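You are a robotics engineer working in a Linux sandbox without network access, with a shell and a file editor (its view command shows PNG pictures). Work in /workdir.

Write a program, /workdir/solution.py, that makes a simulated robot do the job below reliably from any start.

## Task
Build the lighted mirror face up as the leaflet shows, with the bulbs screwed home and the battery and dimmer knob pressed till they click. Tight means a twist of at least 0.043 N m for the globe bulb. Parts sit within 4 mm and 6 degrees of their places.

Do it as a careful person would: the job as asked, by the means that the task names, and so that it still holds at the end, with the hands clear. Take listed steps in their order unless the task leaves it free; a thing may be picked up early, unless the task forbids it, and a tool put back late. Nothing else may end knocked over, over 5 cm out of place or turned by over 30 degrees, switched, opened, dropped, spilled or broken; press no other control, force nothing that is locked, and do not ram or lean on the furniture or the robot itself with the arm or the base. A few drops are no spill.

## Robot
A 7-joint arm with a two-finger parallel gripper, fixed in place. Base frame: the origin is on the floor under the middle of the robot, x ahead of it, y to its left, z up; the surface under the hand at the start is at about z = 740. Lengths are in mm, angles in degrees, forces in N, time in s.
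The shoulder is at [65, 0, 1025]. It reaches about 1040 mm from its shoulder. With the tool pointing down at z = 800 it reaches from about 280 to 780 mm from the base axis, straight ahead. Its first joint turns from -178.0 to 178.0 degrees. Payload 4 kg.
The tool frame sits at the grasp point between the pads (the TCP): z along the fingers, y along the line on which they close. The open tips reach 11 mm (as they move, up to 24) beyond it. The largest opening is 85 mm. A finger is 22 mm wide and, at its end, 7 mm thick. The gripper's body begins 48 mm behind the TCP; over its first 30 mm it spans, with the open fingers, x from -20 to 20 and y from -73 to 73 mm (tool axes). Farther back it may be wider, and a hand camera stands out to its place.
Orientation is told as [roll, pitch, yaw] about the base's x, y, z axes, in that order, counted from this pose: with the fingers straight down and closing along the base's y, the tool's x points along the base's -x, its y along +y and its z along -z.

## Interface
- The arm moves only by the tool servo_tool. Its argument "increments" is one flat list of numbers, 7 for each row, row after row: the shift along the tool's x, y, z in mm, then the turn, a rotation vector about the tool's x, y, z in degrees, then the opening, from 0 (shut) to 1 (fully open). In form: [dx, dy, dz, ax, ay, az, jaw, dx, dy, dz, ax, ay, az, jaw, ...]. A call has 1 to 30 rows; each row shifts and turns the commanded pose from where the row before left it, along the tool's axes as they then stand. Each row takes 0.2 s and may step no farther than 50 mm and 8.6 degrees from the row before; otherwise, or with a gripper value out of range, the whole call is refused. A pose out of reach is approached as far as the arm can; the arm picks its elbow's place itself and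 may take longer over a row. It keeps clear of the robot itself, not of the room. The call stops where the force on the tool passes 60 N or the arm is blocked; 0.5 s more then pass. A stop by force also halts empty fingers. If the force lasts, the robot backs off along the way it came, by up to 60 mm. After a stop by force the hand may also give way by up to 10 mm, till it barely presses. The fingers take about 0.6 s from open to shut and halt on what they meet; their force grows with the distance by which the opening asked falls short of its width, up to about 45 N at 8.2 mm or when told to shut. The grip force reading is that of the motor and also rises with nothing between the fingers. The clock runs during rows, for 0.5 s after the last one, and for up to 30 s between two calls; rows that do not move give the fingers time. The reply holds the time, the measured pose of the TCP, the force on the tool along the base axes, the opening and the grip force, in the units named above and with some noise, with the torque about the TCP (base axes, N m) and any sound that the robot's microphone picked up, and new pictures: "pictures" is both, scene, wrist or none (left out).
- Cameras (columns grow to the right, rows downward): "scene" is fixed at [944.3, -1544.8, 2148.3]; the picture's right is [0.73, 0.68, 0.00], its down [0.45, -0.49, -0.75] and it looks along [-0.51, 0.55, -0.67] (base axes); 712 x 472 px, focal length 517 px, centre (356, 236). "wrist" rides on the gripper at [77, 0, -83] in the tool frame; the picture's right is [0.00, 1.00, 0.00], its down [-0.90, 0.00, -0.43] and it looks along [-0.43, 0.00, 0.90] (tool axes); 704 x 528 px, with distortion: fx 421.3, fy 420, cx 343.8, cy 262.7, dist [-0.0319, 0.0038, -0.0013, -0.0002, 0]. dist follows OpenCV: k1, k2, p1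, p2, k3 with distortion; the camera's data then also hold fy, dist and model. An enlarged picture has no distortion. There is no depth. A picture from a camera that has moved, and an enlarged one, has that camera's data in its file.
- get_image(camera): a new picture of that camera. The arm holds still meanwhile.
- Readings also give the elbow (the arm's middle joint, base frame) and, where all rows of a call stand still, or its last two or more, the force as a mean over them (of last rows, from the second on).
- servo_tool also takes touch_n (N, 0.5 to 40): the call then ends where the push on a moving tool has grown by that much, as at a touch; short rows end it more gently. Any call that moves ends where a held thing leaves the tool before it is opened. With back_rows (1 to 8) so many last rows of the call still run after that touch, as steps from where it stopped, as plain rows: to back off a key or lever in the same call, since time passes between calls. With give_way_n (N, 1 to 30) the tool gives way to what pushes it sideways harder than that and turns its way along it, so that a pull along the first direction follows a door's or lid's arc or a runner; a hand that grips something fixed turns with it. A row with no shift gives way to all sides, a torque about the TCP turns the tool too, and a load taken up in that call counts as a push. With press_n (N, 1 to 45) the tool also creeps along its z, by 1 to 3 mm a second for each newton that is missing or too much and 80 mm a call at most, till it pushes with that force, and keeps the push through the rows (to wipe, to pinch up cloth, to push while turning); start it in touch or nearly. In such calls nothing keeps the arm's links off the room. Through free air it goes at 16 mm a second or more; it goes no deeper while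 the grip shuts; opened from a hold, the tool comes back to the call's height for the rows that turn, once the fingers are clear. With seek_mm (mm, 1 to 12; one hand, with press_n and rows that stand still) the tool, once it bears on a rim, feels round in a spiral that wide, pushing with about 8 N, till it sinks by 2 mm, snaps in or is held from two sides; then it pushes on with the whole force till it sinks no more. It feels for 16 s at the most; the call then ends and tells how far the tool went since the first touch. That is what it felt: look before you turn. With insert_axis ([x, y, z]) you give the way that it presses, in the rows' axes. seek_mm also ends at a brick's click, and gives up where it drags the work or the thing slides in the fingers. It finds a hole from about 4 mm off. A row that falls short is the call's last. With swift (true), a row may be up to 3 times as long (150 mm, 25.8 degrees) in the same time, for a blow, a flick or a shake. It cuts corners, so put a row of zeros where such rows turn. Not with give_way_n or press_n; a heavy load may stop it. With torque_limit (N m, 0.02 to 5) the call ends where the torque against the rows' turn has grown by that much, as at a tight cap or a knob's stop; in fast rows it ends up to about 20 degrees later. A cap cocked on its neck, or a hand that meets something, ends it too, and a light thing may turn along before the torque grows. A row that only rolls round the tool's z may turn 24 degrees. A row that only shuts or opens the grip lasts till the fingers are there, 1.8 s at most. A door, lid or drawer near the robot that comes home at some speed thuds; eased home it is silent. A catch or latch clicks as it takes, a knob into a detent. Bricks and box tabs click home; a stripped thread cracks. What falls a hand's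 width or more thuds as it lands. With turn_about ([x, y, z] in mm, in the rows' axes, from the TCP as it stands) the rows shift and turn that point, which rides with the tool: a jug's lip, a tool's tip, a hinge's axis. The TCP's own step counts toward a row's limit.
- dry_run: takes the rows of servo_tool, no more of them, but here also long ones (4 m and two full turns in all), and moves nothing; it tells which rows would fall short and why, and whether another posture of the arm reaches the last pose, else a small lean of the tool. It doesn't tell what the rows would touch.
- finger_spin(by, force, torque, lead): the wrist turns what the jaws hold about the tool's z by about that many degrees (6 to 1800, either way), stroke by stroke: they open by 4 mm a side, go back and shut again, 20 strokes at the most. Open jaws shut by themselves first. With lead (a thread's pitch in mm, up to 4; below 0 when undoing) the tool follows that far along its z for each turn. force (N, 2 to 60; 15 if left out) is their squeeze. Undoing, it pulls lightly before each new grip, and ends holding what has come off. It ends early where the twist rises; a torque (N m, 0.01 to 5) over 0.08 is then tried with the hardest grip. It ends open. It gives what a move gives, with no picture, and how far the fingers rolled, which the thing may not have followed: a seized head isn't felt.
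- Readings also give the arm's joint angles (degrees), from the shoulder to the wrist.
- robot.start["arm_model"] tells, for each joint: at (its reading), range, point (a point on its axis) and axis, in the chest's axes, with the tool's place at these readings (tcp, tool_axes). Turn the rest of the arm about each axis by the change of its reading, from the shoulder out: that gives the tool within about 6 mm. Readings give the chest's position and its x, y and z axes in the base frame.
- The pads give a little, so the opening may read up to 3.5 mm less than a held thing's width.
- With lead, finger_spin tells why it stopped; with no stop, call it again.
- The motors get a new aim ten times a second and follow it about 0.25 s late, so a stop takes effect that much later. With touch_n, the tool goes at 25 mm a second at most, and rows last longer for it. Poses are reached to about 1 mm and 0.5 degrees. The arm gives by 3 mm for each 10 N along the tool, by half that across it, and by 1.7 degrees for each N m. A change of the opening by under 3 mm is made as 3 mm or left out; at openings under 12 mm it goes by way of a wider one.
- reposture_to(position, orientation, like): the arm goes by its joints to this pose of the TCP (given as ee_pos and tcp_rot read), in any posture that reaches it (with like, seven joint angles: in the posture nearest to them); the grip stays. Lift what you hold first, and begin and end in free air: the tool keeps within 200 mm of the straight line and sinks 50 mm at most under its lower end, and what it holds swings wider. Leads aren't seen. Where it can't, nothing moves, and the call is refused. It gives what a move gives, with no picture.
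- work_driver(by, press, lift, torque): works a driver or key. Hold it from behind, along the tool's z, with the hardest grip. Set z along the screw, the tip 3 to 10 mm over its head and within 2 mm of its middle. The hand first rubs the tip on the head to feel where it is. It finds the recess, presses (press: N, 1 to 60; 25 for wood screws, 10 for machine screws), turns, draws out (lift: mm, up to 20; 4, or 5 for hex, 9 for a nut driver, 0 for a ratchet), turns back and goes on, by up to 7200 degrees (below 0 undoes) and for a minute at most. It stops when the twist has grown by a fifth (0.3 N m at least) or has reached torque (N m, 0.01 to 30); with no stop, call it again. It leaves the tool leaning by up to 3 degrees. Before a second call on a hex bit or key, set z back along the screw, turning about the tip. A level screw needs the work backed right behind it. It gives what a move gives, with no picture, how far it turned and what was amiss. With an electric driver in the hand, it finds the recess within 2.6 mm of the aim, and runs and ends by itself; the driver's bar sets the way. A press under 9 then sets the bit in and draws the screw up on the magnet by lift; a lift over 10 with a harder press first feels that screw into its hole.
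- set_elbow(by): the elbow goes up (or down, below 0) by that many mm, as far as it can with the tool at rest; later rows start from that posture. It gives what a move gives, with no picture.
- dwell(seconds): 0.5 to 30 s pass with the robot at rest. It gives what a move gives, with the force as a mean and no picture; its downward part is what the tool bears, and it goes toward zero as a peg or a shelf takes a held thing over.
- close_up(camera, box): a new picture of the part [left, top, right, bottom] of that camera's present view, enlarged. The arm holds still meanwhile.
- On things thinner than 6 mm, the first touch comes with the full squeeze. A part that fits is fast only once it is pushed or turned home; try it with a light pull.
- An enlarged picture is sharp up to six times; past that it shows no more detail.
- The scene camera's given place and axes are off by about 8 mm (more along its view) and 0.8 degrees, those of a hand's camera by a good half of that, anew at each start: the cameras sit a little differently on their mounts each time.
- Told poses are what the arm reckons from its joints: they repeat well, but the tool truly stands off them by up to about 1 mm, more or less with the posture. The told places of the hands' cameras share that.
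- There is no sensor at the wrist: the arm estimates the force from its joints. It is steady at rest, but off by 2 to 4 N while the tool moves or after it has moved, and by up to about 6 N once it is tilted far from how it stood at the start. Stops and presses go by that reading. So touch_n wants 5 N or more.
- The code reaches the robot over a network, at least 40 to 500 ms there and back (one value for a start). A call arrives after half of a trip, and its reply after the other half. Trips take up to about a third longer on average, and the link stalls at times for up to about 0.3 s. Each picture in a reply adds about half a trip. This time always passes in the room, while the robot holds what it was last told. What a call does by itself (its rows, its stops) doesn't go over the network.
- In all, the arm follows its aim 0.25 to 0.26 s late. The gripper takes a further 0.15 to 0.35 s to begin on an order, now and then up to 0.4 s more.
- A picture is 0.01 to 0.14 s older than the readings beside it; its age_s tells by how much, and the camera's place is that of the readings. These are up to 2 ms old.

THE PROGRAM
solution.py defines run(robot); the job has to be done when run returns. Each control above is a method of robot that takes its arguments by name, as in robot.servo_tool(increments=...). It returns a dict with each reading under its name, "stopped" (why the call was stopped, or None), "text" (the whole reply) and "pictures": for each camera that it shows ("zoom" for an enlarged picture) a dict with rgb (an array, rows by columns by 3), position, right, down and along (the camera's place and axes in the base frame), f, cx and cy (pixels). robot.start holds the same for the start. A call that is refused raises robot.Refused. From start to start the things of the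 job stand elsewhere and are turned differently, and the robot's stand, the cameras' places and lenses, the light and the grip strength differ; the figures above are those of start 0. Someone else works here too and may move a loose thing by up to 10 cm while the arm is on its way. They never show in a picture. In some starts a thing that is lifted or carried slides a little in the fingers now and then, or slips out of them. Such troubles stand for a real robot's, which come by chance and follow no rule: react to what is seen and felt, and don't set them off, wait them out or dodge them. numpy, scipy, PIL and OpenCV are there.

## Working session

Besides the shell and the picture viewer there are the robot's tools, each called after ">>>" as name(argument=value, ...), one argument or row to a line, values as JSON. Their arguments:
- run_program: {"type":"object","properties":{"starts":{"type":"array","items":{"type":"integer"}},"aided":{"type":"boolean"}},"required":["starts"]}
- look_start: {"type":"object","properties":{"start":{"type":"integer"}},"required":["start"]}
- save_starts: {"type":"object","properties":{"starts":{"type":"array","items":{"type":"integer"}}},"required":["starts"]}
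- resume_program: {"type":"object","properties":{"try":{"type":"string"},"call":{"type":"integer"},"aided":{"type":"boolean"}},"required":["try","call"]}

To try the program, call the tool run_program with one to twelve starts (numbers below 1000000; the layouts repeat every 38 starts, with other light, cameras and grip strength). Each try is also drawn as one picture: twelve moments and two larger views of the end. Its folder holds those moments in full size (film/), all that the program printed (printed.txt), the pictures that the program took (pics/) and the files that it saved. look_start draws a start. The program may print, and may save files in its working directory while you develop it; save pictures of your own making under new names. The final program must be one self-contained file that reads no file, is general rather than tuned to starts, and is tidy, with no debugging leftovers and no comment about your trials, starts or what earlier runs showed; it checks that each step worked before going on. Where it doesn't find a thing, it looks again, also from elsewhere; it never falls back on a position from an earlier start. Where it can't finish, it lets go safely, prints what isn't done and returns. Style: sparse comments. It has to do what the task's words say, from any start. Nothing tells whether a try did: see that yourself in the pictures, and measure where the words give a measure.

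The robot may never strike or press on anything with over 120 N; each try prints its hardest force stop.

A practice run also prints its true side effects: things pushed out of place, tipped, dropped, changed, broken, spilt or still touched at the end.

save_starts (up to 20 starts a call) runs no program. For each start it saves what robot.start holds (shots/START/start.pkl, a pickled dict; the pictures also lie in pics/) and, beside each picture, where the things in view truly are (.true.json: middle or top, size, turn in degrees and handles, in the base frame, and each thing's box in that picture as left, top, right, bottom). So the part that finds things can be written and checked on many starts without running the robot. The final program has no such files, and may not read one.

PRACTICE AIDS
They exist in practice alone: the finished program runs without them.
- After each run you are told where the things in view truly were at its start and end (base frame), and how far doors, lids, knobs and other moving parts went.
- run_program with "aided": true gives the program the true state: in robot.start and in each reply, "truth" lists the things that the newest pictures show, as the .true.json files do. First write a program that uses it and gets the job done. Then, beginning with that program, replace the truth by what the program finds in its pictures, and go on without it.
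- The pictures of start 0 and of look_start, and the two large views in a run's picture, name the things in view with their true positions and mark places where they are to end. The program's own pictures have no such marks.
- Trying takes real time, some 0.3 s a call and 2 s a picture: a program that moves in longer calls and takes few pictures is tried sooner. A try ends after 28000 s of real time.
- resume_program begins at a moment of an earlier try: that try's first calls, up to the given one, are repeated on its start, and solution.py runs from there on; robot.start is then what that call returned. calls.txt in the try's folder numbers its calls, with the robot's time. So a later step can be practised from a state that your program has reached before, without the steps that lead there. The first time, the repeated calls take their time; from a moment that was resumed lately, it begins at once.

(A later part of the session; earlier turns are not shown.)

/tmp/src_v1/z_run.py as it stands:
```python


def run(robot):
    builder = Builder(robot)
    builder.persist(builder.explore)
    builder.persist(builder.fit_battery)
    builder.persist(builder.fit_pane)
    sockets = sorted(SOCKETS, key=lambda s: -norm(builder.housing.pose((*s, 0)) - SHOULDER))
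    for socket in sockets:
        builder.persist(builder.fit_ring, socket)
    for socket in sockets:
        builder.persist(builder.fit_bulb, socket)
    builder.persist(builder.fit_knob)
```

```bash
cd /workdir; cat src/e_find.py src/f_bench.py
```

```text
# ---------------------------------------------------------------- finding things

TABLE = 740
CELLS = list(product(range(-510, 600, 60), range(-210, 340, 60)))


def mat_middle(views):
    """Roughly where the teal mat lies within reach, or None."""
    for view in views:
        r, g, b = cv2.GaussianBlur(view.rgb, (0, 0), 1).astype(float).transpose(2, 0, 1)
        pixels = np.argwhere((g > 1.12 * r + 4) & (b > 0.98 * r) & (b < 1.15 * g))[:, ::-1]
        if len(pixels) > 100:
            spots = view.cast(pixels, TABLE)
            spots = spots[norm(spots[:, :2]) < 1000]
            if len(spots) > 100:
                return np.percentile(spots, (5, 95), axis=0).mean(0)


def disc(centre, r, R=np.eye(3)):
    return np.concatenate([circle(k * r, 0 * Z, int(20 * k))[:, 0] for k in (0.3, 0.65, 1)]) @ R.T + centre


def find_housing(view, level):
    """The housing, told by its pattern of dark sockets on white."""
    below = view.cast(view.centre[None], level)[0]
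    sockets = []
    for _, pose in sightings(SOCKET, view, [Pose(below + cell) for cell in grid(360, 60)], 0.4):
        body, around = view.colours(disc(pose(11 * Z), 6)), view.colours(pose(circle(19, 0 * Z)[:, 0]))
        if len(body) and len(around) and np.median(body) < 0.55 * np.median(around.min(1)):
            sockets.append(pose.p)
    sockets, model, guesses = np.array(sockets[:14]), np.c_[SOCKETS, np.zeros(6)], []
    for (a, b), (m, n) in product(combinations(sockets, 2), product(model, model)):
        if abs(norm(b - a) / max(norm(n - m), 1) - 1) < 0.08:
            R = turn((bearing(b - a) - bearing(n - m)) * Z)
            pose = Pose((a + b - R @ (m + n)) / 2, R)
            misses = norm(pose(model)[:, None] - sockets).min(1)
            if (misses < 9).sum() >= 4 and R[:, 1] @ (pose.p - SHOULDER) > 0:
                guesses.append((np.minimum(misses, 9).sum(), pose))
    for _, pose in sorted(guesses, key=lambda g: g[0])[:3]:
        housing = Thing(HOUSING, pose)
        if fit(housing, [view], 10, (1, 1, 3), reach=6) > 0.5:
            return housing


def find_large(shape, views, hint, reach, yaws, others):
    """The best match of a large outline around `hint`, with its agreement."""
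    views = sorted(views, key=lambda view: -len(shown(Thing(shape, hint), view)))[:6]
    shifts, best = grid(30, 2), (-1, hint)
    for cell, yaw in product(grid(reach, 60), yaws):
        place = Pose(hint.p + cell, turn(yaw * Z) @ hint.R)
        scores = scan(Thing(shape, place), views, shifts)
        best = max(best, (scores.max(), place.moved(shifts[scores.argmax()])), key=lambda b: b[0])
    thing = Thing(shape, best[1])
    fit(thing, views, 4, 1, others, reach=4)
    return thing, agreement(thing, views, others, 0.8)


def coloured_like(shape, pose, view):
    """Bulbs are evenly light, the knob is evenly dark, the battery is blue, and a ring is none of these."""
    spots = {KNOB: disc(8 * Z, 9), BATTERY: np.r_[disc((27, 0, 8), 6), disc((-27, 0, 8), 6)]}.get(shape, disc(0, 13))
    colours = view.colours(pose(spots))
    if len(colours) < 10:
        return False
    typical, (dim, bright) = np.median(colours, 0), np.percentile(colours.mean(1), (15, 85))
    light = dim > max(100, 0.65 * bright) and typical.min() > 0.6 * typical.max()
    dark = bright < min(170, 1.6 * dim + 8) and typical.min() > 0.5 * typical.max()
    return {BULB: light, KNOB: dark, BATTERY: blue(typical), RING: not light}[shape]


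def blue(rgb):
    return (rgb[..., 2] > 1.3 * rgb[..., 0] + 5) & (rgb[..., 2] > 1.13 * rgb[..., 1] + 3)


def guesses(shape, view, frame, cells):
    """Scored poses at which one picture suggests this kind of part, on a floor 6 mm above `frame` or on `frame` itself."""
    if shape is BATTERY:
        mask = cv2.morphologyEx(blue(cv2.blur(view.rgb, (3, 3))).astype(np.uint8), cv2.MORPH_CLOSE, np.ones((5, 5)))
        blobs, _ = cv2.findContours(cv2.dilate(mask * view.clear, np.ones((3, 3))), cv2.RETR_EXTERNAL, cv2.CHAIN_APPROX_NONE)
        for blob in filter(lambda b: cv2.contourArea(b) > 150, blobs):
            middle, sides, yaw = cv2.minAreaRect(view.cast(blob[:, 0], frame.p[2] + 20)[:, :2].astype(np.float32))
            if min(sides) > 20 and max(sides) < 110:
                yield sides[0] * sides[1], Pose((*middle, frame.p[2] + 13), turn((yaw + 90 * (sides[1] > sides[0])) * Z))
    else:
        places = [frame @ Pose((*cell, 31 if shape is BULB else 12)) for cell in cells]
        yield from sightings(GLOBE if shape is BULB else shape, view, places, 0.55)


def best_views(thing, views, others):
    views = [view for view in views if view.frames(thing.pose.p, 10)]
    return sorted(views, key=lambda v: -len(shown(thing, v, others)) * v.scale(thing.pose.p))[:4]


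def neck_score(bulb, views):
    """Evidence for the neck where it sticks out beside the globe: edges around it, the globe's colour within."""
    total = 0
    for view in views:
        eye = bulb.pose.local(view.pose.p)
        curve = np.concatenate([BULB.edges[::2], BULB.solids[1].silhouette(eye)])
        curve = curve[norm(np.cross(curve[:, 0], unit(eye))) > 20]
        uv, normals = view.trace(bulb.pose, curve)
        total += (view.grain[view.pixel(uv)] @ np.conj((normals @ [1, 1j]) ** 2)).real
        rim = unit(curve[:, 0] - np.outer(curve[:, 0] @ unit(eye), unit(eye))) * 16.5
        inner, outer = (view.pixel(view.project(bulb.pose(points))) for points in (rim, curve[:, 0] * (0.8, 0.8, 0.97)))
        change = norm(view.rgb[inner].astype(float) - view.rgb[outer]) / (norm(view.rgb[inner].astype(float)) + 30)
        total -= (np.clip(4 * change - 0.3, 0, 1) * view.clear[outer]).sum()
    return total


def evidence(thing, views, others, slack=0.25):
    return (support(thing, views, others, slack) - 0.3).sum()


def best_fit(shape, poses, views, others, reach):
    """Slide the shape from each of these poses onto the edges; the one that ends up best."""
    shifts, tries = grid(reach, 1), [Thing(shape, pose) for pose in poses]
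    for attempt in tries:
        attempt.pose = attempt.pose.moved(shifts[(scan(attempt, views, shifts, others) - 0.003 * norm(shifts)).argmax()])
    tries = sorted(tries, key=lambda t: -evidence(t, views, others, 1))[:2]
    for attempt in tries:
        spin = 0.5 if shape in (GLOBE, BULB) and attempt.pose.R[2, 2] > 0.99 else 6
        fit(attempt, views, 2, (spin, spin, 6 if shape is BATTERY else 0.01), others)
    best = max(tries, key=lambda t: evidence(t, views, others))
    if shape in (GLOBE, BULB):
        return best.pose
    level = Thing(shape, Pose(best.pose.p, turn(bearing(best.pose.R[:, 0]) * Z)))
    fit(level, views, 2, (0.01, 0.01, 2 if shape is BATTERY else 0.01), others)
    say('   level', shape.name, best.pose.p, angle(best.pose.R[:, 2], Z), evidence(best, views, others), evidence(level, views, others), len(support(best, views, others)))
    return (level if evidence(level, views, others) > 0.85 * evidence(best, views, others) else best).pose


def refine(thing, views, others, reach, depth):
    """Fit a small part that is within about `reach` mm sideways and `depth` mm in height of its pose."""
    others, poses = [t for t in others if t is not thing], [thing.pose.moved(z * Z) for z in range(-depth, depth + 1, 3)]
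    if thing.shape is BULB:
        centre, reach = best_fit(GLOBE, [Pose(pose.p) for pose in poses], views, others, reach).p, 5
        poses = [Pose(centre + z * Z, R) for R in bulb_turns(centre, views, others) for z in (0, -4)]
    thing.pose = best_fit(thing.shape, poses, views, others, reach)
    return confirmed(thing, views, others)


def bulb_turns(centre, views, others):
    """The likeliest ways for a bulb to point, given the centre of its globe."""
    for thing in others:
        if thing.shape is TRAY and norm(np.add(TRAY_HOLES, 22 * Z) - thing.pose.local(centre)).min() < 7:
            return [np.eye(3)]
    bulbs = []
    for tilt in (68, 98):
        around = [Thing(BULB, Pose(centre, turn(a * Z) @ turn(tilt * Y))) for a in range(0, 360, 8)]
        bulbs += sorted(around, key=lambda b: -neck_score(b, views))[:5]
    way = bearing(max(bulbs, key=lambda b: evidence(b, views, others, 0.6)).pose.R[:, 2])
    return [turn(way * Z) @ turn(tilt * Y) for tilt in (68, 84, 100, 120, 138)]


def confirmed(thing, views, others):
    score = agreement(thing, views, others)
    return score * (score > 0.42) * any(coloured_like(thing.shape, thing.pose, view) for view in views)


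def find_small(shape, views, floors, known):
    """Parts of this kind that are not among the known things, the clearest first."""
    found, hints = [], [(*g, view) for view in views for floor in floors for g in guesses(shape, view, *floor)]
    for _, pose, view in sorted(hints, key=lambda hint: -hint[0]):
        others = known + [thing for _, thing in found]
        ray = np.linspace(pose.p, view.pose.p, 60)
        if coloured_like(shape, pose, view) and all(
                norm(ray - t.pose.p).min() > 17 if t.shape in KIT else t.distance(ray[1:]).min() > 0 for t in others):
            thing = Thing(shape, pose)
            score = refine(thing, best_views(thing, views, others), others, 14, 15 if shape is BULB else 3)
            if score and all((t.shape is TRAY or thing.gap(t) > -5) and norm(t.pose.p - thing.pose.p) > 24 for t in others):
                found.append((score, thing))
    return [thing for _, thing in sorted(found, key=lambda f: -f[0])]

# ---------------------------------------------------------------- moving and looking about the bench

SURVEY = [(-300, -20), (-190, -150), (10, -150), (190, -130), (380, -130), (400, 110), (220, 130)]
OUTSKIRTS = [(-30, 140), (-270, 150), (-480, 100), (-480, -150), (540, -130), (540, 100), (450, 280), (280, 290)]


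class Bench:
    def __init__(self, robot):
        self.robot, self.arm = robot, Arm(robot)
        self.camera = Camera(self.arm.pose.inverse() @ camera_pose(robot.start['pictures']['wrist']))
        self.things, self.loose, self.built, self.held = [], [], [], None
        self.table, self.dropped = TABLE, False

    def but(self, *excluded):
        return [thing for thing in self.things if thing not in excluded]

    def gaps(self, poses, width, things, load=None):
        """For each tool pose, the least distance of the hand and its load from these things and the table."""
        spheres = gripper(width)
        if load:
            spheres = np.r_[spheres, np.c_[load.pose(load.shape.spheres[:, :3]), load.shape.spheres[:, 3]]]
        points = np.array([pose(spheres[:, :3]) for pose in poses])
        least = (points[..., 2] - spheres[:, 3]).min(1) - self.table
        for thing in things:
            near = norm(points - thing.pose.p) < thing.shape.size + spheres[:, 3] + 40
            distances = np.full(near.shape, np.inf)
            distances[near] = thing.distance(points[near])
            least = np.minimum(least, (distances - spheres[:, 3]).min(1))
        return least

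    def route(self, goal, then=()):
        """A clear path to the goal from which the poses `then` are in reach too, or None."""
        width = max(self.arm.width, self.arm.jaw)
        needed = min(25, self.gaps([self.arm.pose, goal], width, self.things, self.held).min() - 3)
        for rise in (0, 50, 110, 180):
            for path in self.arm.glides(goal, rise):
                halves = [Pose((a.p + b.p) / 2, b.R) for a, b in zip([self.arm.pose, *path], path)]
                if self.gaps(path + halves, width, self.things, self.held).min() > needed:
                    if self.arm.reaches([*path, *then]):
                        return path

    def travel(self, *goals):
        """Go to the first of these poses that has a clear path."""
        for goal in goals:
            path = self.route(goal)
            if path:
                return self.follow(*path)
        raise Trouble('no clear path')

    def follow(self, *path, **options):
        if not self.arm.move(*path, **options):
            raise Trouble(self.arm.reply['stopped'] or 'a pose was out of reach')

    def snap(self):
        return View(self.robot.get_image(camera='wrist')['pictures']['wrist'], self.camera, self.arm.width)

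    def aimed(self, spot, R, distance, rise=0.12):
        """The tool pose with these axes whose camera sees the spot a little above the picture's middle."""
        mount = self.camera.mount
        return Pose(spot - R @ (mount.p + distance * mount.R @ (0, -rise, 1)), R)

    def roomy(self, poses):
        return [p for p in poses if ease(p) > 3 and self.gaps([p], 85, self.things, self.held)[0] > 25]

    def look(self, spot, distance, swivel=0, lean=25):
        """A picture of the spot from above, or None if there is no place to take it from."""
        out = bearing(spot - SHOULDER)
        poses = [self.aimed(spot, hand(out + swivel, lean + more, out), distance * farther)
                 for farther in (1, 1.2) for more in (0, 10, 20, -12, 30)]
        for pose in self.roomy(poses)[:3]:
            path = self.route(pose)
            if path:
                self.follow(*path)
                return self.snap()

    def close_looks(self, spot, thing):
        """Two pictures, from side by side, of a small thing at this spot."""
        out = bearing(spot - SHOULDER)
        around = disc(spot + 8 * Z, 16)
        for distance, swivel, lean in product((210, 260, 330), (0, -50, 50), (15, 28, 40, 52, 2)):
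            middle = self.aimed(spot, hand(out + swivel, lean, out), distance)
            pair = sorted([middle.moved(s * 0.21 * distance * middle.R[:, 1]) for s in (1, -1)],
                          key=lambda p: norm(p.p - self.arm.pose.p))
            sight = np.concatenate([np.linspace(around, p(self.camera.mount.p), 24)[2:] for p in pair])
            if len(self.roomy(pair)) < 2 or any(t.distance(sight).min() < 0 for t in self.things if t is not thing):
                continue
            path = self.route(pair[0], pair[1:])
            if path:
                self.follow(*path)
                first = self.snap()
                self.follow(pair[1])
                return [first, self.snap()]
        raise Trouble(f'no view of the {thing.shape.name}')

    def seek_housing(self):
        pictures = self.robot.start['pictures']
        guess = mat_middle([View(pictures[name], self.camera, 85) for name in ('scene', 'wrist')])
        spots = [r * toward(a) + TABLE * Z for a in range(-150, 180, 25) for r in (450, 680)]
        guess = self.arm.pose.p * (1, 1, 0) + TABLE * Z if guess is None else guess
        for spot in [guess, *sorted(spots, key=lambda s: norm(s - guess))]:
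            view = self.look(spot, 400)
            housing = view and find_housing(view, TABLE + 46)
            if housing:
                return housing, view
        raise Trouble('the housing was not found')

    def explore(self):
        """Find the housing, calibrate the camera on it, and map what stands around it."""
        self.housing, first = self.seek_housing()
        self.housing.pose.R = turn(bearing(self.housing.pose.R[:, 0]) * Z)
        say('housing', self.housing.pose.p, bearing(self.housing.pose.R[:, 0]))
        self.things, self.loose = [self.housing], []
        views = [self.look(self.housing.pose.p, *how) for how in ((300, 80, 12), (290, 20, 35), (280, -30, 0), (300, -85, 20))]
        views = [first, *filter(None, views)]
        for reach in (9, 4, 2):
            score = fit(self.housing, views, 10, (0.01, 0.01, 3), reach=reach, free_camera=True)
        if abs(self.housing.pose.p[2] - 46 - TABLE) < 3:
            self.housing.pose.p[2] = TABLE + 46
            for reach in (4, 2):
                score = fit(self.housing, views, (2, 2, 0.01), (0.01, 0.01, 1), reach=reach, free_camera=True)
        say('calibrated', score, self.housing.pose.p, self.camera.correction.p, turn_of(self.camera.correction.R))
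        if score < 0.5 or len(views) < 4:
            raise Trouble('the camera could not be calibrated')
        self.camera.doubt, self.table = 0.6, self.housing.pose.p[2] - 46
        for view in views:
            view.mask_fingers(self.camera.doubt)
        self.frame = Pose(self.housing.pose.p * (1, 1, 0) + self.table * Z, self.housing.pose.R)
        self.things.append(Thing(LEAFLET, self.frame @ Pose((0, 140, 0), turn(60 * X))))
        views += self.survey(SURVEY)
        self.things.pop()
        self.tray = self.locate(TRAY, views, (255, 35, 21), 0, (-2, 0, 2))
        self.things.append(Thing(BOARD, self.tray.pose))
        self.locate(LEAFLET, views, (-20, 160, 3), 60, range(-12, 13, 2))
        self.pane = self.locate(PANE, views, (-295, -25, 33), 0, range(-4, 5, 2))
        self.take_stock([first, *views[-len(SURVEY):]])
        for shape in KIT:
            while self.missing(shape) and self.search(shape, self.arm.pose.p, 1):
                pass

    def stock(self, shape):
        return [thing for thing in self.loose if thing.shape is shape]

    def missing(self, shape):
        return KIT[shape] - sum(thing.shape is shape for thing in [*self.things, self.held] if thing)

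    def forget(self, thing):
        self.things.remove(thing)
        self.loose.remove(thing)

    def take_stock(self, views):
        """Bring the loose parts up to date with these pictures."""
        floors = [(self.frame, CELLS)]
        if self.dropped:
            floors += [(top.pose.moved(-6 * Z), grid(120, 60)[:, :2]) for top in (self.housing, self.pane)]
        for thing in list(self.loose):
            plain = [v for v in views if len(shown(thing, v, self.things)) > 0.8 * len(thing.outline(v.pose.p))]
            if plain and support(thing, plain, self.things, 1.5).mean() < 0.45:
                say('gone', self.told(thing))
                self.forget(thing)
        for shape in filter(self.missing, KIT):
            found = find_small(shape, views, floors, self.things)[:self.missing(shape)]
            self.things += found
            self.loose += found
            say('found', *[self.told(t) for t in found])

    def search(self, shape, near, rounds):
        """Look around, from `near` outward, until one more part of this kind is known; tells whether it is."""
        near, wanted, views = self.frame.local(near)[:2], len(self.stock(shape)) + 1, []
        for swivel in (25, -45, 70)[:rounds]:
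            for spot in sorted([near, near + (0, 50), *SURVEY, *OUTSKIRTS], key=lambda s: norm(s - near)):
                views = views[-1:] + self.survey([spot], swivel)
                self.take_stock(views)
                if len(self.stock(shape)) >= wanted:
                    return True
        return False

    def track(self, host, views, load=None):
        """Follow a small shift of the housing or tray; tells whether it was seen."""
        others, shifts = [*self.but(host), *filter(None, [load])], grid(5, 0.5)
        seen = Thing(host.shape, host.pose)
        seen.pose = seen.pose.moved(shifts[scan(seen, views, shifts, others).argmax()])
        score = fit(seen, views, (1, 1, 0.01), (0.01, 0.01, 0.2), others, reach=1.2)
        say('track', host.shape.name, score, seen.pose.p - host.pose.p, self.told(seen))
        sure = score > 0.42 + 0.04 * norm(seen.pose(host.shape.edges[:, 0]) - host.pose(host.shape.edges[:, 0])).max().clip(0, 3)
        if sure:
            self.displace(host, seen.pose)
        return sure

    def displace(self, host, pose):
        change = pose @ host.pose.inverse()
        for thing in [host, *self.built * (host is self.housing)]:
            thing.pose = change @ thing.pose

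    def overviews(self, thing, distance):
        looks = [self.look(thing.pose((x, -30, 0)), distance, swivel) for x, swivel in ((35, -20), (-35, 20))]
        if not any(looks):
            raise Trouble(f'no view of the {thing.shape.name}')
        return list(filter(None, looks))

    def refind(self, host):
        """Measure the housing or tray from above, wherever it has got to."""
        views = self.overviews(host, 360)
        if not self.track(host, views):
            top = self.pane if host is self.housing and self.pane in self.built else host
            seen, score = find_large(top.shape, views, top.pose, 120, range(-30, 31, 3), [])
            if score > 0.4:
                self.displace(host, Pose((*seen.pose.p[:2], host.pose.p[2]), turn(bearing(seen.pose.R[:, 0]) * Z)))
            if not self.track(host, self.overviews(host, 300)):
                raise Trouble(f'the {host.shape.name} was not found again')

    def survey(self, spots, swivel=0):
        return list(filter(None, [self.look(self.frame((*spot, 0)), 365, swivel) for spot in spots]))

    def level(self, thing, z, views):
        """Fit a flat thing that is known to lie level at this height."""
        thing.pose = Pose((*thing.pose.p[:2], z), turn(bearing(thing.pose.R[:, 0]) * Z))
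        fit(thing, views, (2, 2, 0.01), (0.01, 0.01, 1), self.things)

    def locate(self, shape, views, usual, slope, yaws):
        """Find a large thing, first near where it belongs beside the housing, then with new pictures farther around."""
        hint = self.frame @ Pose(usual, turn(slope * X))
        for reach in (60, 180):
            thing, score = find_large(shape, views, hint, reach, yaws, self.things)
            say(shape.name, score, self.frame.local(thing.pose.p), turn_of(hint.R.T @ thing.pose.R))
            if score > 0.4:
                if not slope:
                    self.level(thing, hint.p[2], views)
                self.things.append(thing)
                return thing
            views = views + self.survey([np.add(usual[:2], d) for d in ((-90, -40), (90, -40))], 30)
        raise Trouble(f'the {shape.name} was not found')
```

```bash
cd /workdir; cat src/g_handler.py
```

```text
# ---------------------------------------------------------------- picking up and putting down

# Width between the pads, and how far the TCP stays behind the part's origin.
GRIPS = {BATTERY: (45, 17.5), RING: (35, 20), KNOB: (26, 20), BULB: (37.6, 9)}
STANDOFF, HOVER = 45, 28
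CUP, CUP_HEIGHT = 22, 39.4


class Hold:
    """A way to hold a part: the tool's pose in the part's frame, with the pads closing along the part's y."""

    def __init__(self, width, height, lean, side, cost, level=0):
        R = hand(side, lean)
        self.tool, self.width, self.cost = Pose(level * Z - height * R[:, 2], R), width, cost


def holds(shape, leans, sides=(0, 180), ups=(0, 2.5)):
    width, height = GRIPS[shape]
    return [Hold(width, height + up, lean, side, lean / 6 + up / 2 + 2 * (shape is BULB and side == 0 and lean > 0))
            for lean in leans for side in sides for up in ups + (6,) * (shape is BULB)]


def any_holds(shape):
    return holds(shape, (0, 22, 45, 68, 90, 112) if shape is BULB else (0, 12, 24, 36))


def awkward_holds():
    """Holds on a bulb's globe that are askew to its axis, and holds on its cap."""
    askew = [Hold(GRIPS[BULB][0], height, lean, side, height / 3)
             for lean, side, height in product((20, 35, 50, 68, 90), range(0, 360, 14), (11, 17))
             if 0.1 < abs(toward(lean)[1] * toward(side)[1]) < 0.48]
    return askew + [Hold(13.4, height, lean, side, 20, -37) for height, lean, side in product((15, 19), (68, 90), (0, 180))]


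def spun(shape, pose):
    """The poses in which the part looks the same."""
    return [pose @ Pose(R=turn(a * Z)) for a in range(0, 360, 180 if shape is BATTERY else 15)]


def strain(tool):
    """A cost for poses near the arm's limits."""
    return max(0, 8 - ease(tool)) / 2 + max(0, abs(roll(tool)) - 100) / 15 + angle(tool.R[:, 2], -Z) / 25


def reachable(*tools):
    return all(ease(tool) > 0 for tool in tools) and abs(roll(tools[0])) < 165


class Handler(Bench):
    def landings(self, shape, tool_in_part, width, goals, things):
        """The tool poses that bring the part to one of these goals, with their costs, the best first."""
        tools = [(pose @ tool_in_part, goal) for goal in goals for pose in spun(shape, goal)]
        tools = [(tool, goal) for tool, goal in tools if tool.R[2, 2] < -0.3 and reachable(tool, tool.moved((HOVER + 10) * Z))]
        if not tools:
            return []
        gaps = self.gaps([tool.moved(4 * Z) for tool, _ in tools], width + 9, things)
        return sorted([(strain(tool) - min(gap, 16) / 3, tool, goal) for (tool, goal), gap in zip(tools, gaps) if gap > 1],
                      key=lambda landing: landing[0])

    def approaches(self, thing, hold, things):
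        """The tool poses and openings from which the part can be taken this way, with their costs."""
        tools = [pose @ hold.tool for pose in spun(thing.shape, thing.pose)]
        tools = [tool for tool in tools if tool.R[2, 2] < -0.4 and reachable(tool, tool.back(STANDOFF), tool.moved(STANDOFF * Z))]
        found = []
        for spare in (15, 8) if tools else ():
            jaw = hold.width + spare
            lowest = np.minimum(self.gaps(tools, hold.width, things), self.gaps(tools, jaw, [*things, thing]))
            beside = np.min([self.gaps([tool.back(d).moved(4 * Z) for tool in tools], jaw, things) for d in (0, 14, 30)], 0)
            found += [(hold.cost + strain(tool) - min(gap, 7) - spare / 5, tool, jaw)
                      for tool, low, gap in zip(tools, lowest, beside) if low > 0.7 and gap > 1.5]
        return found

    def plans(self, thing, ways, goals, things=None):
        """Grasps that can bring the part to one of these goals: (cost, hold, tool pose, opening), the best first."""
        things, found = [t for t in things or self.things if t is not thing], []
        for hold in ways:
            approaches = self.approaches(thing, hold, things)
            landings = approaches and self.landings(thing.shape, hold.tool, hold.width, goals, things)
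            found += [(cost + landings[0][0], hold, tool, jaw) for cost, tool, jaw in approaches if landings]
        return sorted(found, key=lambda plan: plan[0])

    def inspect(self, thing):
        """Measure a loose part anew from close by."""
        views = self.close_looks(thing.pose.p, thing)
        if not refine(thing, views, self.things, 16, 6):
            self.forget(thing)
            self.take_stock(views)
            raise Trouble(f'the {thing.shape.name} is not where it was')
        say('inspected', self.told(thing))
        self.take_stock(views)

    def pick(self, thing, plans):
        for _, hold, tool, jaw in plans[:12]:
            path = self.route(tool.back(STANDOFF), [tool])
            if path:
                break
        else:
            raise Trouble(f'no way to take the {thing.shape.name}')
        self.arm.jaw = jaw
        self.follow(*path)
        view, planned = self.snap(), tool @ hold.tool.inverse()
        seen = Thing(thing.shape, planned)
        score = fit(seen, [view], (2, 2, 0.7), (1, 1, 2 if thing.shape is BATTERY else 0.01), self.but(thing), reach=3)
        say('pick', self.told(seen), score, 'moved', seen.pose.p - planned.p, 'lean', angle(hold.tool.R[:, 2], -Z), 'jaw', jaw, 'roll', roll(tool), 'ease', ease(tool))
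        if score < 0.45 or norm(seen.pose.p - planned.p) > 4:
            self.inspect(thing)
            raise Trouble(f'the {thing.shape.name} has moved')
        tool = seen.pose @ hold.tool
        self.follow(tool.back(28))
        self.arm.move(tool, step=5, touch_n=8)
        if norm(self.arm.pose.p - tool.p) > 3:
            self.back_off()
            self.inspect(thing)
            raise Trouble(f'the fingers were stopped on their way to the {thing.shape.name}')
        self.held = Thing(thing.shape, self.arm.pose.inverse() @ seen.pose)
        self.held.pose.p[1] = 0
        self.forget(thing)
        self.arm.grip(hold.width - 6.5)
        say('gripped', self.arm.width, self.held.pose.p)
        if abs(self.arm.width - hold.width) > 3:
            self.release()
            raise Trouble(f'the {thing.shape.name} was not gripped')
        self.carry(self.arm.pose.moved(STANDOFF * Z), step=15)

    def carry(self, *path, **options):
        self.follow(*path, **options)
        if not self.arm.holding:
            raise Trouble(f'the {self.held.shape.name} slipped out')

    def back_off(self, distance=STANDOFF):
        self.arm.move(self.arm.pose.back(distance), step=15)

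    def release(self, spare=10):
        """Let go; returns the part at the pose in which it was left."""
        thing, self.held = Thing(self.held.shape, self.arm.pose @ self.held.pose), None
        if self.gaps([self.arm.pose], self.arm.width, self.things) < 2:
            self.arm.move(self.arm.pose.moved(3 * Z))
        self.arm.grip(self.arm.width + spare)
        self.back_off()
        return thing

    def see_held(self, view):
        """Measure how the part sits between the pads; returns it in the base frame."""
        shape, expected = self.held.shape, view.tool @ self.held.pose
        slides = grid(10, 1)[:, (0, 2, 1)] @ view.tool.R.T
        slide = slides[(scan(Thing(shape, expected), [view], slides) - 0.01 * norm(slides)).argmax()]
        stayed, slid = Thing(shape, expected), Thing(shape, expected.moved(slide))
        loose = 2 if shape is BULB else 0.5
        scores = (fit(stayed, [view], (0.7, 0.5, 0.7), (loose, 1.5, 0.5), reach=1.5),
                  fit(slid, [view], (3, 0.5, 3), (loose, 6, 0.5), reach=3) - 0.08)
        best = (stayed, slid)[np.argmax(scores)]
        say('in hand', self.told(best), np.array(scores), 'change', view.tool.local(best.pose.p) - self.held.pose.p, turn_of(expected.R.T @ best.pose.R))
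        if max(scores) > 0.35:
            self.held.pose = view.tool.inverse() @ best.pose
        return Thing(shape, view.tool @ self.held.pose)

    def bring(self, goals, height):
        """Carry the part to `height` over the handiest of these goals; returns that goal, spun to suit the hand."""
        tool_in_part = self.held.pose.inverse()
        for _, tool, goal in self.landings(self.held.shape, tool_in_part, self.arm.width, goals, self.things)[:12]:
            hover = tool.moved(height * Z)
            lookouts = [self.aimed(goal.p - 12 * Z, tool.R, distance, 0.35) for distance in (175, 205)]
            lookouts = [pose for pose in lookouts if ease(pose) > 0 and self.gaps([pose], self.arm.width, self.things, self.held) > 15]
            first = [*lookouts, hover.moved(20 * Z)][0]
            path = self.route(first, [hover, tool])
            if path:
                self.carry(*path)
                return tool @ self.held.pose
        raise Trouble(f'no way to put the {self.held.shape.name} in its place')

    def insert(self, host, seats, depth):
        """Lower the held part into one of these seats on `host`, which it enters `depth` mm before it rests."""
        def above(height):
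            return (host.pose @ seat).moved(height * Z) @ self.held.pose.inverse()

        for _ in range(3):
            seat = host.pose.inverse() @ self.bring([host.pose @ seat for seat in seats], depth + HOVER)
            views = [self.snap()]
            self.track(host, views, self.see_held(views[0]))
            self.carry(above(depth + HOVER))
            views.append(self.snap())
            if not self.track(host, views, self.see_held(views[1])):
                self.refind(host)
                continue
            self.carry(above(depth + 14), step=10)
            self.carry(above(depth + 4), step=5)
            say('entry', (self.arm.pose.p - above(depth + 4).p))
            short = np.clip(3.5 - self.gaps([above(0)], self.arm.width, self.things)[0], 0, depth / 3)
            self.arm.move(above(short - 1), step=3, touch_n=7)
            say('lowered', (self.arm.pose.p - above(0).p), bool(self.arm.reply['stopped']), self.arm.reply['wrist_force'])
            if self.arm.holding and self.arm.pose.p[2] > above(depth / 2).p[2]:
                self.arm.stay(10, press_n=9, seek_mm=3, insert_axis=(-Z @ self.arm.pose.R).tolist())
                say('SOUGHT', (self.arm.pose.p - above(0).p), self.arm.reply['stopped'])
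            if self.arm.holding and self.arm.pose.p[2] < above(depth / 2).p[2]:
                return
            self.carry(self.arm.pose.moved(HOVER * Z), step=10)
        raise Trouble(f'the {self.held.shape.name} did not go in')

    def drags(self, bulb):
        """Ways to slide a bulb to where it can be taken, the fingertips set on its globe: (tool pose, shift), the best first."""
        others, out, found, useless = self.but(bulb), bearing(bulb.pose.p - SHOULDER), [], []
        least = [min(bulb.gap(thing), 2) - 1.5 for thing in others]
        for heading, lean, side in product(bearing(self.tray.pose.R[:, 0]) + np.arange(0, 360, 5), (0, 10, 20), (90, -90)):
            tool = Pose(bulb.pose.p, hand(heading, lean, out)).back(CUP_HEIGHT)
            for shift in np.outer(range(0, 160, 10), toward(heading + side)):
                moved, poses = Thing(BULB, bulb.pose.moved(shift)), [tool.moved(shift), tool.moved(shift).back(STANDOFF)]
                blocked = any(moved.gap(thing) < gap for thing, gap in zip(others, least))
                if blocked or not reachable(*poses) or self.gaps(poses, CUP, others).min() < 2.5:
                    break
                room = min(thing.distance(moved.pose.p + 25 * Z) for thing in others if thing.shape is not BOARD)
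                found.append((norm(shift) / 8 + lean / 4 + strain(tool) - min(room, 60), tool, shift))
        for _, tool, shift in sorted(found, key=lambda drag: drag[0]):
            if shift.any() and all(norm(shift - other) > 9 for other in useless):
                if self.plans(Thing(BULB, bulb.pose.moved(shift)), any_holds(BULB), self.free_spots(BULB), others):
                    yield tool, shift
                else:
                    useless.append(shift)

    def drag(self, bulb):
        for tool, shift in islice(self.drags(bulb), 6):
            path = self.route(tool.back(STANDOFF), [tool, tool.moved(shift)])
            if path:
                say('drag', shift @ self.frame.R, angle(tool.R[:, 2], -Z))
                self.arm.jaw = CUP
                self.follow(*path)
                self.follow(tool.back(8), step=15)
                self.arm.move(tool.back(-3), step=2, touch_n=5)
                pressing = self.arm.pose.back(-2)
                say('cupped', tool.local(self.arm.pose.p), self.arm.reply['stopped'], self.arm.reply['wrist_force'])
                self.arm.move(pressing, pressing.moved(shift), step=4, touch_n=18)
                say('dragged', tool.moved(shift).local(self.arm.pose.p), self.arm.reply['stopped'], self.arm.reply['wrist_force'])
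                bulb.pose = bulb.pose.moved((self.arm.pose.p - tool.p) * (1, 1, 0))
                self.arm.move(self.arm.pose.back(6), step=2)
                self.back_off()
                self.inspect(bulb)
                return bulb

    def free_holes(self):
        seats = [Pose(np.add(hole, 22 * Z)) for hole in TRAY_HOLES]
        return [seat for seat in seats if all(t.distance(self.tray.pose(seat.p[None])) > 24 for t in self.loose)]

    def free_spots(self, shape):
        """Resting poses on open stretches of the mat."""
        spots = self.frame([(u, v, 25) for u in range(190, 400, 20) for v in range(-140, -60, 20)])
        room = np.min([t.distance(spots) for t in [self.tray, *self.loose]], 0)
        spots = spots[np.argsort(norm(spots - SHOULDER) / 40 - np.minimum(room, 70))[:3]]
        if shape is not BULB:
            return [Pose(spot - 11 * Z, self.frame.R) for spot in spots]
        return [Pose(spot, turn((bearing(SHOULDER - spot) + d) * Z) @ turn(68 * Y)) for spot in spots for d in (-40, 0, 40)]

    def lay_down(self):
        goal = self.bring(self.free_spots(self.held.shape), HOVER)
        self.see_held(self.snap())
        tool = goal @ self.held.pose.inverse()
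        self.carry(tool.moved(8 * Z), step=20)
        self.arm.move(tool.moved(-1.5 * Z), step=3, touch_n=5)
        return self.leave()

    def stand_in_tray(self):
        self.insert(self.tray, self.free_holes(), 13)
        return self.leave()

    def leave(self):
        thing = self.release()
        self.things.append(thing)
        self.loose.append(thing)
        self.inspect(thing)
        return thing
```

```bash
cd /workdir; cat src/h_builder.py src/z_run.py
```

```text
# ---------------------------------------------------------------- building the mirror

TORQUE, PITCH = 0.08, 2.8


class Seat:
    """A part's place: the height of its origin when home, when merely put in, and as it first meets the housing."""

    def __init__(self, shape, at, home, rest, entry, leans):
        self.shape, self.leans, self.travel, self.depth = shape, leans, rest - home, entry - rest
        self.home, self.rest = Pose((*at, home)), Pose((*at, rest))
        self.part = Thing(shape, None)


def flat(yaw, dip):
    """Tool axes in the pane's frame: the pads above and below it, the fingers along y turned by `yaw` and dipped."""
    along = toward(90 - yaw)
    return turn(-dip * X) @ np.c_[np.cross(-Z, along), -Z, along]


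def at_edge(x, yaw, dip, above, depth=0):
    """A tool pose at the pane's lower front edge."""
    R = flat(yaw, dip)
    return Pose((x, -110, -PANE_THICKNESS) + R @ (0, -above, depth), R)


def tipped(pose, y, degrees):
    """The pane's pose with its front raised about the line across its underside at y."""
    pivot = Pose((0, y, -PANE_THICKNESS))
    return pose @ pivot @ Pose(R=turn(-degrees * X)) @ pivot.inverse()


def stroke(centre, heading, lean, sweep):
    """Leaning tool poses that turn a globe clockwise about the vertical."""
    return [Pose(centre - (sweep - a) * PITCH / 360 * Z, hand(heading + a, lean, heading + a)).back(GRIPS[BULB][1])
            for a in np.linspace(sweep, -sweep, 13)]


def rolled(a, b):
    """How far the hand turns clockwise from pose a to pose b."""
    return wrap(bearing(a.R[:, 1]) - bearing(b.R[:, 1]))


class Builder(Handler):
    def fetch(self, shape, ways, goals):
        """Pick up the part of this kind that is easiest to bring to the goals."""
        if not self.stock(shape) and not self.search(shape, self.arm.pose.p, 3):
            raise Trouble(f'a {shape.name} was not found')
        for _ in range(6):
            parts = sorted(self.stock(shape), key=lambda t: norm(t.pose.p - SHOULDER))
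            for thing in parts:
                plans = self.plans(thing, ways, goals)
                if plans:
                    return self.pick(thing, plans)
            if not any(self.shift(thing) for thing in parts if thing in self.loose):
                break
        raise Trouble(f'no way to take a {shape.name}')

    def shift(self, thing):
        """Move a part to where it is easier to take, a bulb into the tray if it can; tells whether there was a way."""
        say('shift', self.told(thing))
        self.inspect(thing)
        spots = self.free_spots(thing.shape)
        options = [(any_holds(thing.shape), spots, self.lay_down)]
        if thing.shape is BULB:
            holes = [self.tray.pose @ hole for hole in self.free_holes()]
            options = [(holds(BULB, (20, 32, 44), sides=(180,)), holes, self.stand_in_tray), *options,
                       (awkward_holds(), spots, self.lay_down)]
        for ways, goals, put in options:
            plans = self.plans(thing, ways, goals)
            if plans:
                self.pick(thing, plans)
                return put()
        return thing.shape is BULB and self.drag(thing)

    def height_in(self, seat, views):
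        """How far above its home these pictures show a part in the seat, or None if they show none."""
        home, others = self.housing.pose @ seat.home, self.but(seat.part)
        tries = [Thing(seat.shape, home.moved(z * Z)) for z in np.arange(0, seat.travel + 2, 1.5)]
        seen = max(tries, key=lambda t: evidence(t, views, others, 0.6))
        score = fit(seen, views, (0.7, 0.7, 1.5), 0.5, others, reach=2)
        if seat.shape in (BATTERY, KNOB):
            score = confirmed(seen, views, others)
        off = home.local(seen.pose.p)
        say('in seat', self.told(seen), score, agreement(seen, views, others), off)
        if score > 0.45 and norm(off[:2]) < 3 and abs(off[2] - seat.travel / 2) < seat.travel / 2 + 3:
            return off[2]

    def measure(self, seat, view):
        """The part's height above its home, from this picture or else from closer looks; None if it isn't there."""
        height = view and self.height_in(seat, [view])
        if height is None:
            views = self.close_looks(self.housing.pose(seat.rest.p + 12 * Z), seat.part)
            if not self.track(self.housing, views):
                self.refind(self.housing)
                views = self.close_looks(self.housing.pose(seat.rest.p + 12 * Z), seat.part)
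            height = self.height_in(seat, views)
        self.things, self.built = self.but(seat.part), [thing for thing in self.built if thing is not seat.part]
        if height is not None:
            self.count_in(seat, height)
        elif seat.shape is RING:
            self.find_cocked(seat, views)
        return height

    def find_cocked(self, seat, views):
        """Count a ring that hangs askew on its socket among the loose parts."""
        top = self.housing.pose(seat.home.p + 12 * Z)
        poses = [Pose(top, turn(tilt * toward(way))) for tilt in (18, 36) for way in range(0, 360, 30)]
        ring = Thing(RING, best_fit(RING, [*poses, Pose(top + 7 * Z)], views, self.things, 9))
        say('cocked', self.told(ring), agreement(ring, views, self.things))
        if agreement(ring, views, self.things) > 0.5:
            self.things.append(ring)
            self.loose.append(ring)

    def count_in(self, seat, height):
        seat.part.pose = self.housing.pose @ seat.home.moved(height * Z)
        self.things.append(seat.part)
        self.built.append(seat.part)

    def install(self, seat):
        shape, height = seat.shape, None
        if seat.part in self.things or self.missing(shape):
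            height = self.measure(seat, self.look(self.housing.pose(seat.rest.p), 230))
        if height is None:
            self.fetch(shape, holds(shape, seat.leans), [self.housing.pose @ seat.rest])
            self.arm.clicks = 0
            self.insert(self.housing, [seat.rest], seat.depth)
            self.release()
            self.count_in(seat, seat.travel)
            height = self.measure(seat, self.snap())
        if height is not None and shape is not RING:
            self.screw_home(seat.part) if shape is BULB else self.press_home(seat.part)
            height = self.measure(seat, self.snap())
        if height is None:
            self.dropped = True
            raise Trouble(f'the {shape.name} is not in its place')
        if height > 2.5:
            raise Trouble(f'the {shape.name} is not home')

    def fit_bulb(self, seat, ring, done):
        if seat.part not in self.things:
            self.install(ring)
        self.install(seat)
        self.housing.shape = housing_with(done)

    def press_home(self, part):
        """Push on the part with shut fingers until it has clicked."""
        top, out = part.pose(8 * Z), bearing(part.pose.p - SHOULDER)
        tools = [Pose(top, hand(out + swivel, lean, out)).back(fingertip(0)) for lean in (0, 8, 16) for swivel in (0, 40, -40)]
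        tool = next((tool for tool in tools if ease(tool.moved(15 * Z)) > 6), tools[-1])
        self.arm.grip(0)
        self.travel(tool.moved(15 * Z))
        self.arm.move(tool.moved(-5 * Z), step=3, touch_n=6)
        say('touched', self.arm.pose.p - tool.p)
        aim = self.arm.pose
        for advance in (6, 3, 3, *[1.5] * 14):
            aim, start = aim.moved(-advance * Z), aim
            pushed, force = self.arm.move(aim, step=2, start=start), self.arm.reply['wrist_force'][2]
            say('   pressed', self.arm.pose.p - tool.p, self.arm.reply['wrist_force'])
            if not pushed or force > (20 if self.arm.clicks else 51):
                break
        self.arm.move(self.arm.pose.moved(60 * Z), step=15)
        self.arm.grip(70)
        if not self.arm.clicks:
            raise Trouble(f'the {part.shape.name} did not click')

    def screw_home(self, bulb):
        tight = self.screw(bulb)
        self.back_off()
        if not tight:
            raise Trouble('the bulb did not come tight')

    def screw(self, bulb):
        centre, others = bulb.pose.p, self.but(bulb)
        out, self.arm.jaw = bearing(centre - SHOULDER), GRIPS[BULB][0] + 12
        upright = Pose(centre + GRIPS[BULB][1] * Z, hand(out))
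        path = ease(upright.back(32)) > 2 and self.route(upright.back(32), [upright])
        if path:
            self.follow(*path)
            self.follow(upright, step=8, touch_n=10)
            return self.spin()
        for lean, sweep, swivel in product((14, 22, 30, 38), (45, 35), (0, 15, -15)):
            poses = stroke(centre, out + swivel, lean, sweep)
            lowest = [pose.moved(-8 * Z) for pose in poses]
            if min(map(ease, [poses[0].back(32), *poses, *lowest])) > 3 and self.gaps(lowest, self.arm.jaw, others).min() > 2:
                path = self.route(poses[0].back(32), poses[::3])
                if path:
                    say('wind', lean, sweep, swivel)
                    self.follow(*path)
                    self.follow(poses[0], step=8, touch_n=10)
                    return self.wind(centre, out + swivel, lean, sweep)
        raise Trouble('no way to turn the bulb')

    def spin(self):
        stops = 0
        for _ in range(7):
            reply = self.arm.note(self.robot.finger_spin(by=400, force=15, torque=TORQUE, lead=PITCH))
            say('spin', reply['stopped'], reply['fingers rolled'], self.arm.pose.p, self.arm.width)
            stops = ('twist' in (reply['stopped'] or '')) * (1 + stops * (reply['fingers rolled'] < 60))
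            if stops == 2:
                return True
        return False

    def wind(self, centre, heading, lean, sweep):
        """Screw in a bulb that the hand can only reach leaning, until two strokes in a row meet its resistance."""
        width, lowest, turned, stops, aim = GRIPS[BULB][0], self.housing.pose.p[2] + GLOBE_HOME, 0, 0, None
        while stops < 2 and turned < 4 * 360:
            poses = stroke(np.r_[centre[:2], max(centre[2] - turned * PITCH / 360, lowest)], heading, lean, sweep)
            if aim:
                self.follow(*[pose for pose in poses[:0:-1] if rolled(pose, aim) > 3], poses[0], start=aim)
            self.arm.grip(width - 3.5)
            say('   grip', self.arm.width, self.arm.reply['gripper_force'], self.arm.pose.p - poses[0].p)
            free = self.arm.move(*poses[1:], start=poses[0], torque_limit=0.25)
            aim = poses[-1] if free else self.arm.pose
            say('   stroke', free, rolled(poses[0], aim), turned, self.arm.reply['moment'], self.arm.reply['wrist_force'])
            turned += max(rolled(poses[0], aim), 20)
            stops = (not free) * (1 + stops * (rolled(poses[0], aim) < 45))
            self.arm.grip(width + 12)
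        return stops == 2

    def pane_moves(self, x, yaw):
        """The tool's poses to pinch the pane, lift it, hang it on the far sockets and let its front down."""
        pane, grip, seat = self.pane.pose, at_edge(x, yaw, 0, 1.5), self.housing.pose.moved(PANE_THICKNESS * Z)
        pinch = pane @ at_edge(x, yaw, 27 + max(yaw - 15, 0) / 5, 9)
        lifted = tipped(pane, 72 if pane.p[2] > seat.p[2] - 5 else 49, 11) @ grip
        hung = tipped(seat.moved(SOCKET_TOP * Z), 68, 8) @ grip
        raised = Pose(lifted.p * (1, 1, 0) + (hung.p[2] + 25) * Z, turn((bearing(pane.R[:, 0]) - bearing(seat.R[:, 0])) * Z) @ hung.R)
        lowering = [seat.moved(z * Z) @ at_edge(x, yaw, dip, 11, depth)
                    for z, dip, depth in ((22, 27, 0), (14, 35, -12), (-3, 35, -14), (-3, 35, -60))]
        return [pinch.back(STANDOFF).moved(70 * Z), pinch.back(STANDOFF), pinch], [lifted, raised], hung, lowering

    def pane_plans(self):
        """Places and yaws for the grip on the pane, the best first, each with the loose parts that are in its way."""
        found, fixed = [], self.but(self.pane, self.housing, *self.loose)
        for x, yaw in product((-60, -45, -30, -15, 5), (10, 15, 20, 25, 30, 36)):
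            pinch, lift, hung, lowering = self.pane_moves(x, yaw)
            poses = [*pinch, *lift, hung, *lowering]
            room = min(map(ease, poses))
            if room > 0 and min(self.gaps([*pinch, *lowering], 22, fixed).min(), self.gaps([*lift, hung], 3, fixed).min()) > -0.5:
                blockers = [t for t in self.loose if min(Thing(HAND, pose).gap(t) for pose in poses) < 4]
                found.append((abs(x + 30) / 20 + abs(yaw - 15) / 8 - min(room, 14) / 2 + len(blockers), x, yaw, blockers))
        return [plan[1:] for plan in sorted(found, key=lambda plan: plan[0])]

    def shut_in(self, thing):
        """Whether the seated pane would keep the hand from this part."""
        seated = Thing(PANE, self.housing.pose.moved(PANE_THICKNESS * Z))
        things = [seated, *self.but(self.pane, *self.loose)]
        return thing.gap(seated) < 3 or thing.gap(seated) < 45 and not self.plans(
            thing, any_holds(thing.shape), self.free_spots(thing.shape), things)

    def clear_way(self):
        for _ in range(8):
            blockers = [thing for *_, things in self.pane_plans()[:1] for thing in things]
            if not any(self.shift(t) for t in [*filter(self.shut_in, self.loose), *blockers] if t in self.loose):
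                break

    def see_pane(self):
        """Measure the pane from above; tells whether it is down on the housing."""
        views = self.overviews(self.pane, 290)
        score = fit(self.pane, views, (4, 4, 10), 2, self.but(self.housing), reach=5)
        if score < 0.45:
            views = self.overviews(self.pane, 380)
            levels = (self.table + 33, *self.housing.pose.p[2] + PANE_THICKNESS + np.array([0, SOCKET_TOP]))
            hints = [Pose((*self.pane.pose.p[:2], z), self.housing.pose.R) for z in levels]
            seen, score = max((find_large(PANE, views, hint, 120, range(-24, 25, 3), []) for hint in hints), key=lambda f: f[1])
            if score < 0.4:
                raise Trouble('the pane was not found again')
            self.pane.pose = seen.pose
        if abs(self.pane.pose.p[2] - self.table - 33) < 2.5 and angle(self.pane.pose.R[:, 2], Z) < 2:
            self.level(self.pane, self.table + 33, views)
        off = self.housing.pose.local(self.pane.pose.p) - PANE_THICKNESS * Z
        say('pane', self.told(self.pane), score, off)
        if norm(off) < 60:
            self.track(self.housing, views)
            off = self.housing.pose.local(self.pane.pose.p) - PANE_THICKNESS * Z
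        return norm(off) < 3.5 and angle(self.pane.pose.R[:, 2], Z) < 2.5

    def fit_pane(self):
        if norm(self.pane.pose.p - self.housing.pose.p) > 60:
            self.clear_way()
        if not self.see_pane():
            self.hang_pane()
            if not self.see_pane():
                raise Trouble('the pane is not down on the housing')
        self.pane.pose = Pose((*self.pane.pose.p[:2], self.housing.pose.p[2] + PANE_THICKNESS), self.housing.pose.R)
        self.built.append(self.pane)

    def hang_pane(self):
        self.arm.jaw = 22
        for x, yaw, blockers in self.pane_plans():
            pinch, lift, hung, lowering = self.pane_moves(x, yaw)
            path = not blockers and self.route(pinch[0], [*pinch[1:], *lift, hung, *lowering])
            if path:
                break
        else:
            raise Trouble('no way to take the pane')
        say('pane plan', x, yaw)
        self.follow(*path)
        self.follow(pinch[1], step=30)
        seen = Thing(PANE, self.pane.pose)
        score = fit(seen, [self.snap()], 1, 0.3, self.but(self.pane), reach=2)
        say('pane edge', score, seen.pose.p - self.pane.pose.p)
        if score < 0.4 or norm(seen.pose.p - self.pane.pose.p) > 3:
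            self.follow(pinch[0])
            raise Trouble('the pane has moved')
        self.follow(pinch[2], step=10, touch_n=10)
        self.arm.grip(0)
        try:
            self.follow(lift[0], step=3, sweep=1.5, start=pinch[2])
            self.follow(lift[1], step=8, sweep=2, start=lift[0])
            say('lifted', self.arm.width, self.arm.reply['joint angles'], self.arm.pose.p - lift[1].p, self.arm.reply['wrist_force'])
            if not self.arm.holding:
                raise Trouble('the pane was not gripped')
            self.follow(hung.moved(20 * Z), step=20)
            self.follow(hung.moved(6 * Z), step=6)
            self.follow(hung.moved(-7 * Z), step=3)
        except Trouble:
            self.abandon_pane(x, yaw)
            raise
        bent = norm(turn_of(self.arm.pose.R @ hung.R.T))
        say('probe', bent, turn_of(self.arm.pose.R @ hung.R.T) @ self.housing.pose.R, self.arm.pose.p - hung.moved(-7 * Z).p)
        missed = bent > 0.75
        last = hung.moved((0 if missed else -14) * Z)
        self.follow(last, step=3, start=hung.moved(-7 * Z))
        self.arm.jaw = 22
        if missed:
            lowering = [lowering[0], lowering[0].back(60)]
        self.pane.pose = self.housing.pose.moved((PANE_THICKNESS + SOCKET_TOP * missed) * Z)
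        self.follow(*lowering[:-1], step=3, sweep=3, start=last)
        self.follow(lowering[-1], step=10, start=lowering[-2])
        self.follow(self.arm.pose.moved(100 * Z))
        self.arm.jaw = 85

    def abandon_pane(self, x, yaw):
        """Set the pane down where it is, if it is still held, and draw the hand away."""
        if self.arm.holding:
            self.arm.move(self.arm.pose.moved(-90 * Z), step=4, touch_n=8)
        self.pane.pose = Pose((self.arm.pose @ at_edge(x, yaw, 0, 1.5).inverse()).p, self.housing.pose.R)
        self.arm.grip(22)
        self.back_off(60)

    def recover(self):
        """After a mishap: raise the hand, put down what it holds, and look for what it has lost."""
        self.arm.move(self.arm.pose.moved(30 * Z), step=15)
        if self.held and self.arm.holding:
            shape, tool = self.held.shape, self.held.pose.inverse()
            holes = [self.tray.pose @ hole for hole in self.free_holes() if shape is BULB]
            self.stand_in_tray() if self.landings(shape, tool, self.arm.width, holes, self.things) else self.lay_down()
        elif self.held:
            lost, self.held, self.dropped = self.held, None, True
            self.arm.jaw = 85
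            self.search(lost.shape, self.arm.pose(lost.pose.p), 1)

    def persist(self, step, *arguments):
        """Do a step, trying again after each mishap; returns what kept it from being done, or None."""
        trouble = None
        for _ in range(8):
            try:
                if trouble:
                    self.recover()
                return step(*arguments)
            except (Trouble, self.robot.Refused) as mishap:
                say('TROUBLE', step.__name__, mishap)
                trouble = mishap
        return trouble

    def steps(self):
        yield 'finding the kit', self.explore
        yield 'the battery', self.install, Seat(BATTERY, POCKET, -10, 2, 8, (0, 12))
        yield 'the pane', self.fit_pane
        sockets = sorted(SOCKETS, key=lambda s: -norm(self.housing.pose((*s, 0)) - SHOULDER))
        rings = [Seat(RING, socket, 10, 10, 29, (0, 12, 24)) for socket in sockets]
        for i, ring in enumerate(rings):
            yield f'ring {i + 1}', self.install, ring
        for i, ring in enumerate(rings):
            yield f'bulb {i + 1}', self.fit_bulb, Seat(BULB, sockets[i], GLOBE_HOME, 52.5, 57.5, (0, 15, 28)), ring, sockets[:i + 1]
        yield 'the knob', self.install, Seat(KNOB, SHAFT, 11, 13, 20, (0, 12, 24))

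    def withdraw(self):
        if self.held and self.arm.holding:
            self.persist(self.recover)
        if self.held and self.arm.holding:
            self.arm.move(self.arm.pose.moved(-300 * Z), step=5, touch_n=6)
            self.release()
        self.arm.move(self.arm.pose.back(40), self.arm.pose.back(40).moved(60 * Z), step=20)


def run(robot):
    builder = Builder(robot)
    for name, *step in builder.steps():
        say('=====', name, builder.arm.reply['clock'])
        trouble = builder.persist(*step)
        if trouble:
            print(f'Not done: {name} and all that follows it in the leaflet ({trouble}).')
            break
    else:
        print('The mirror is built.')
    builder.withdraw()
```

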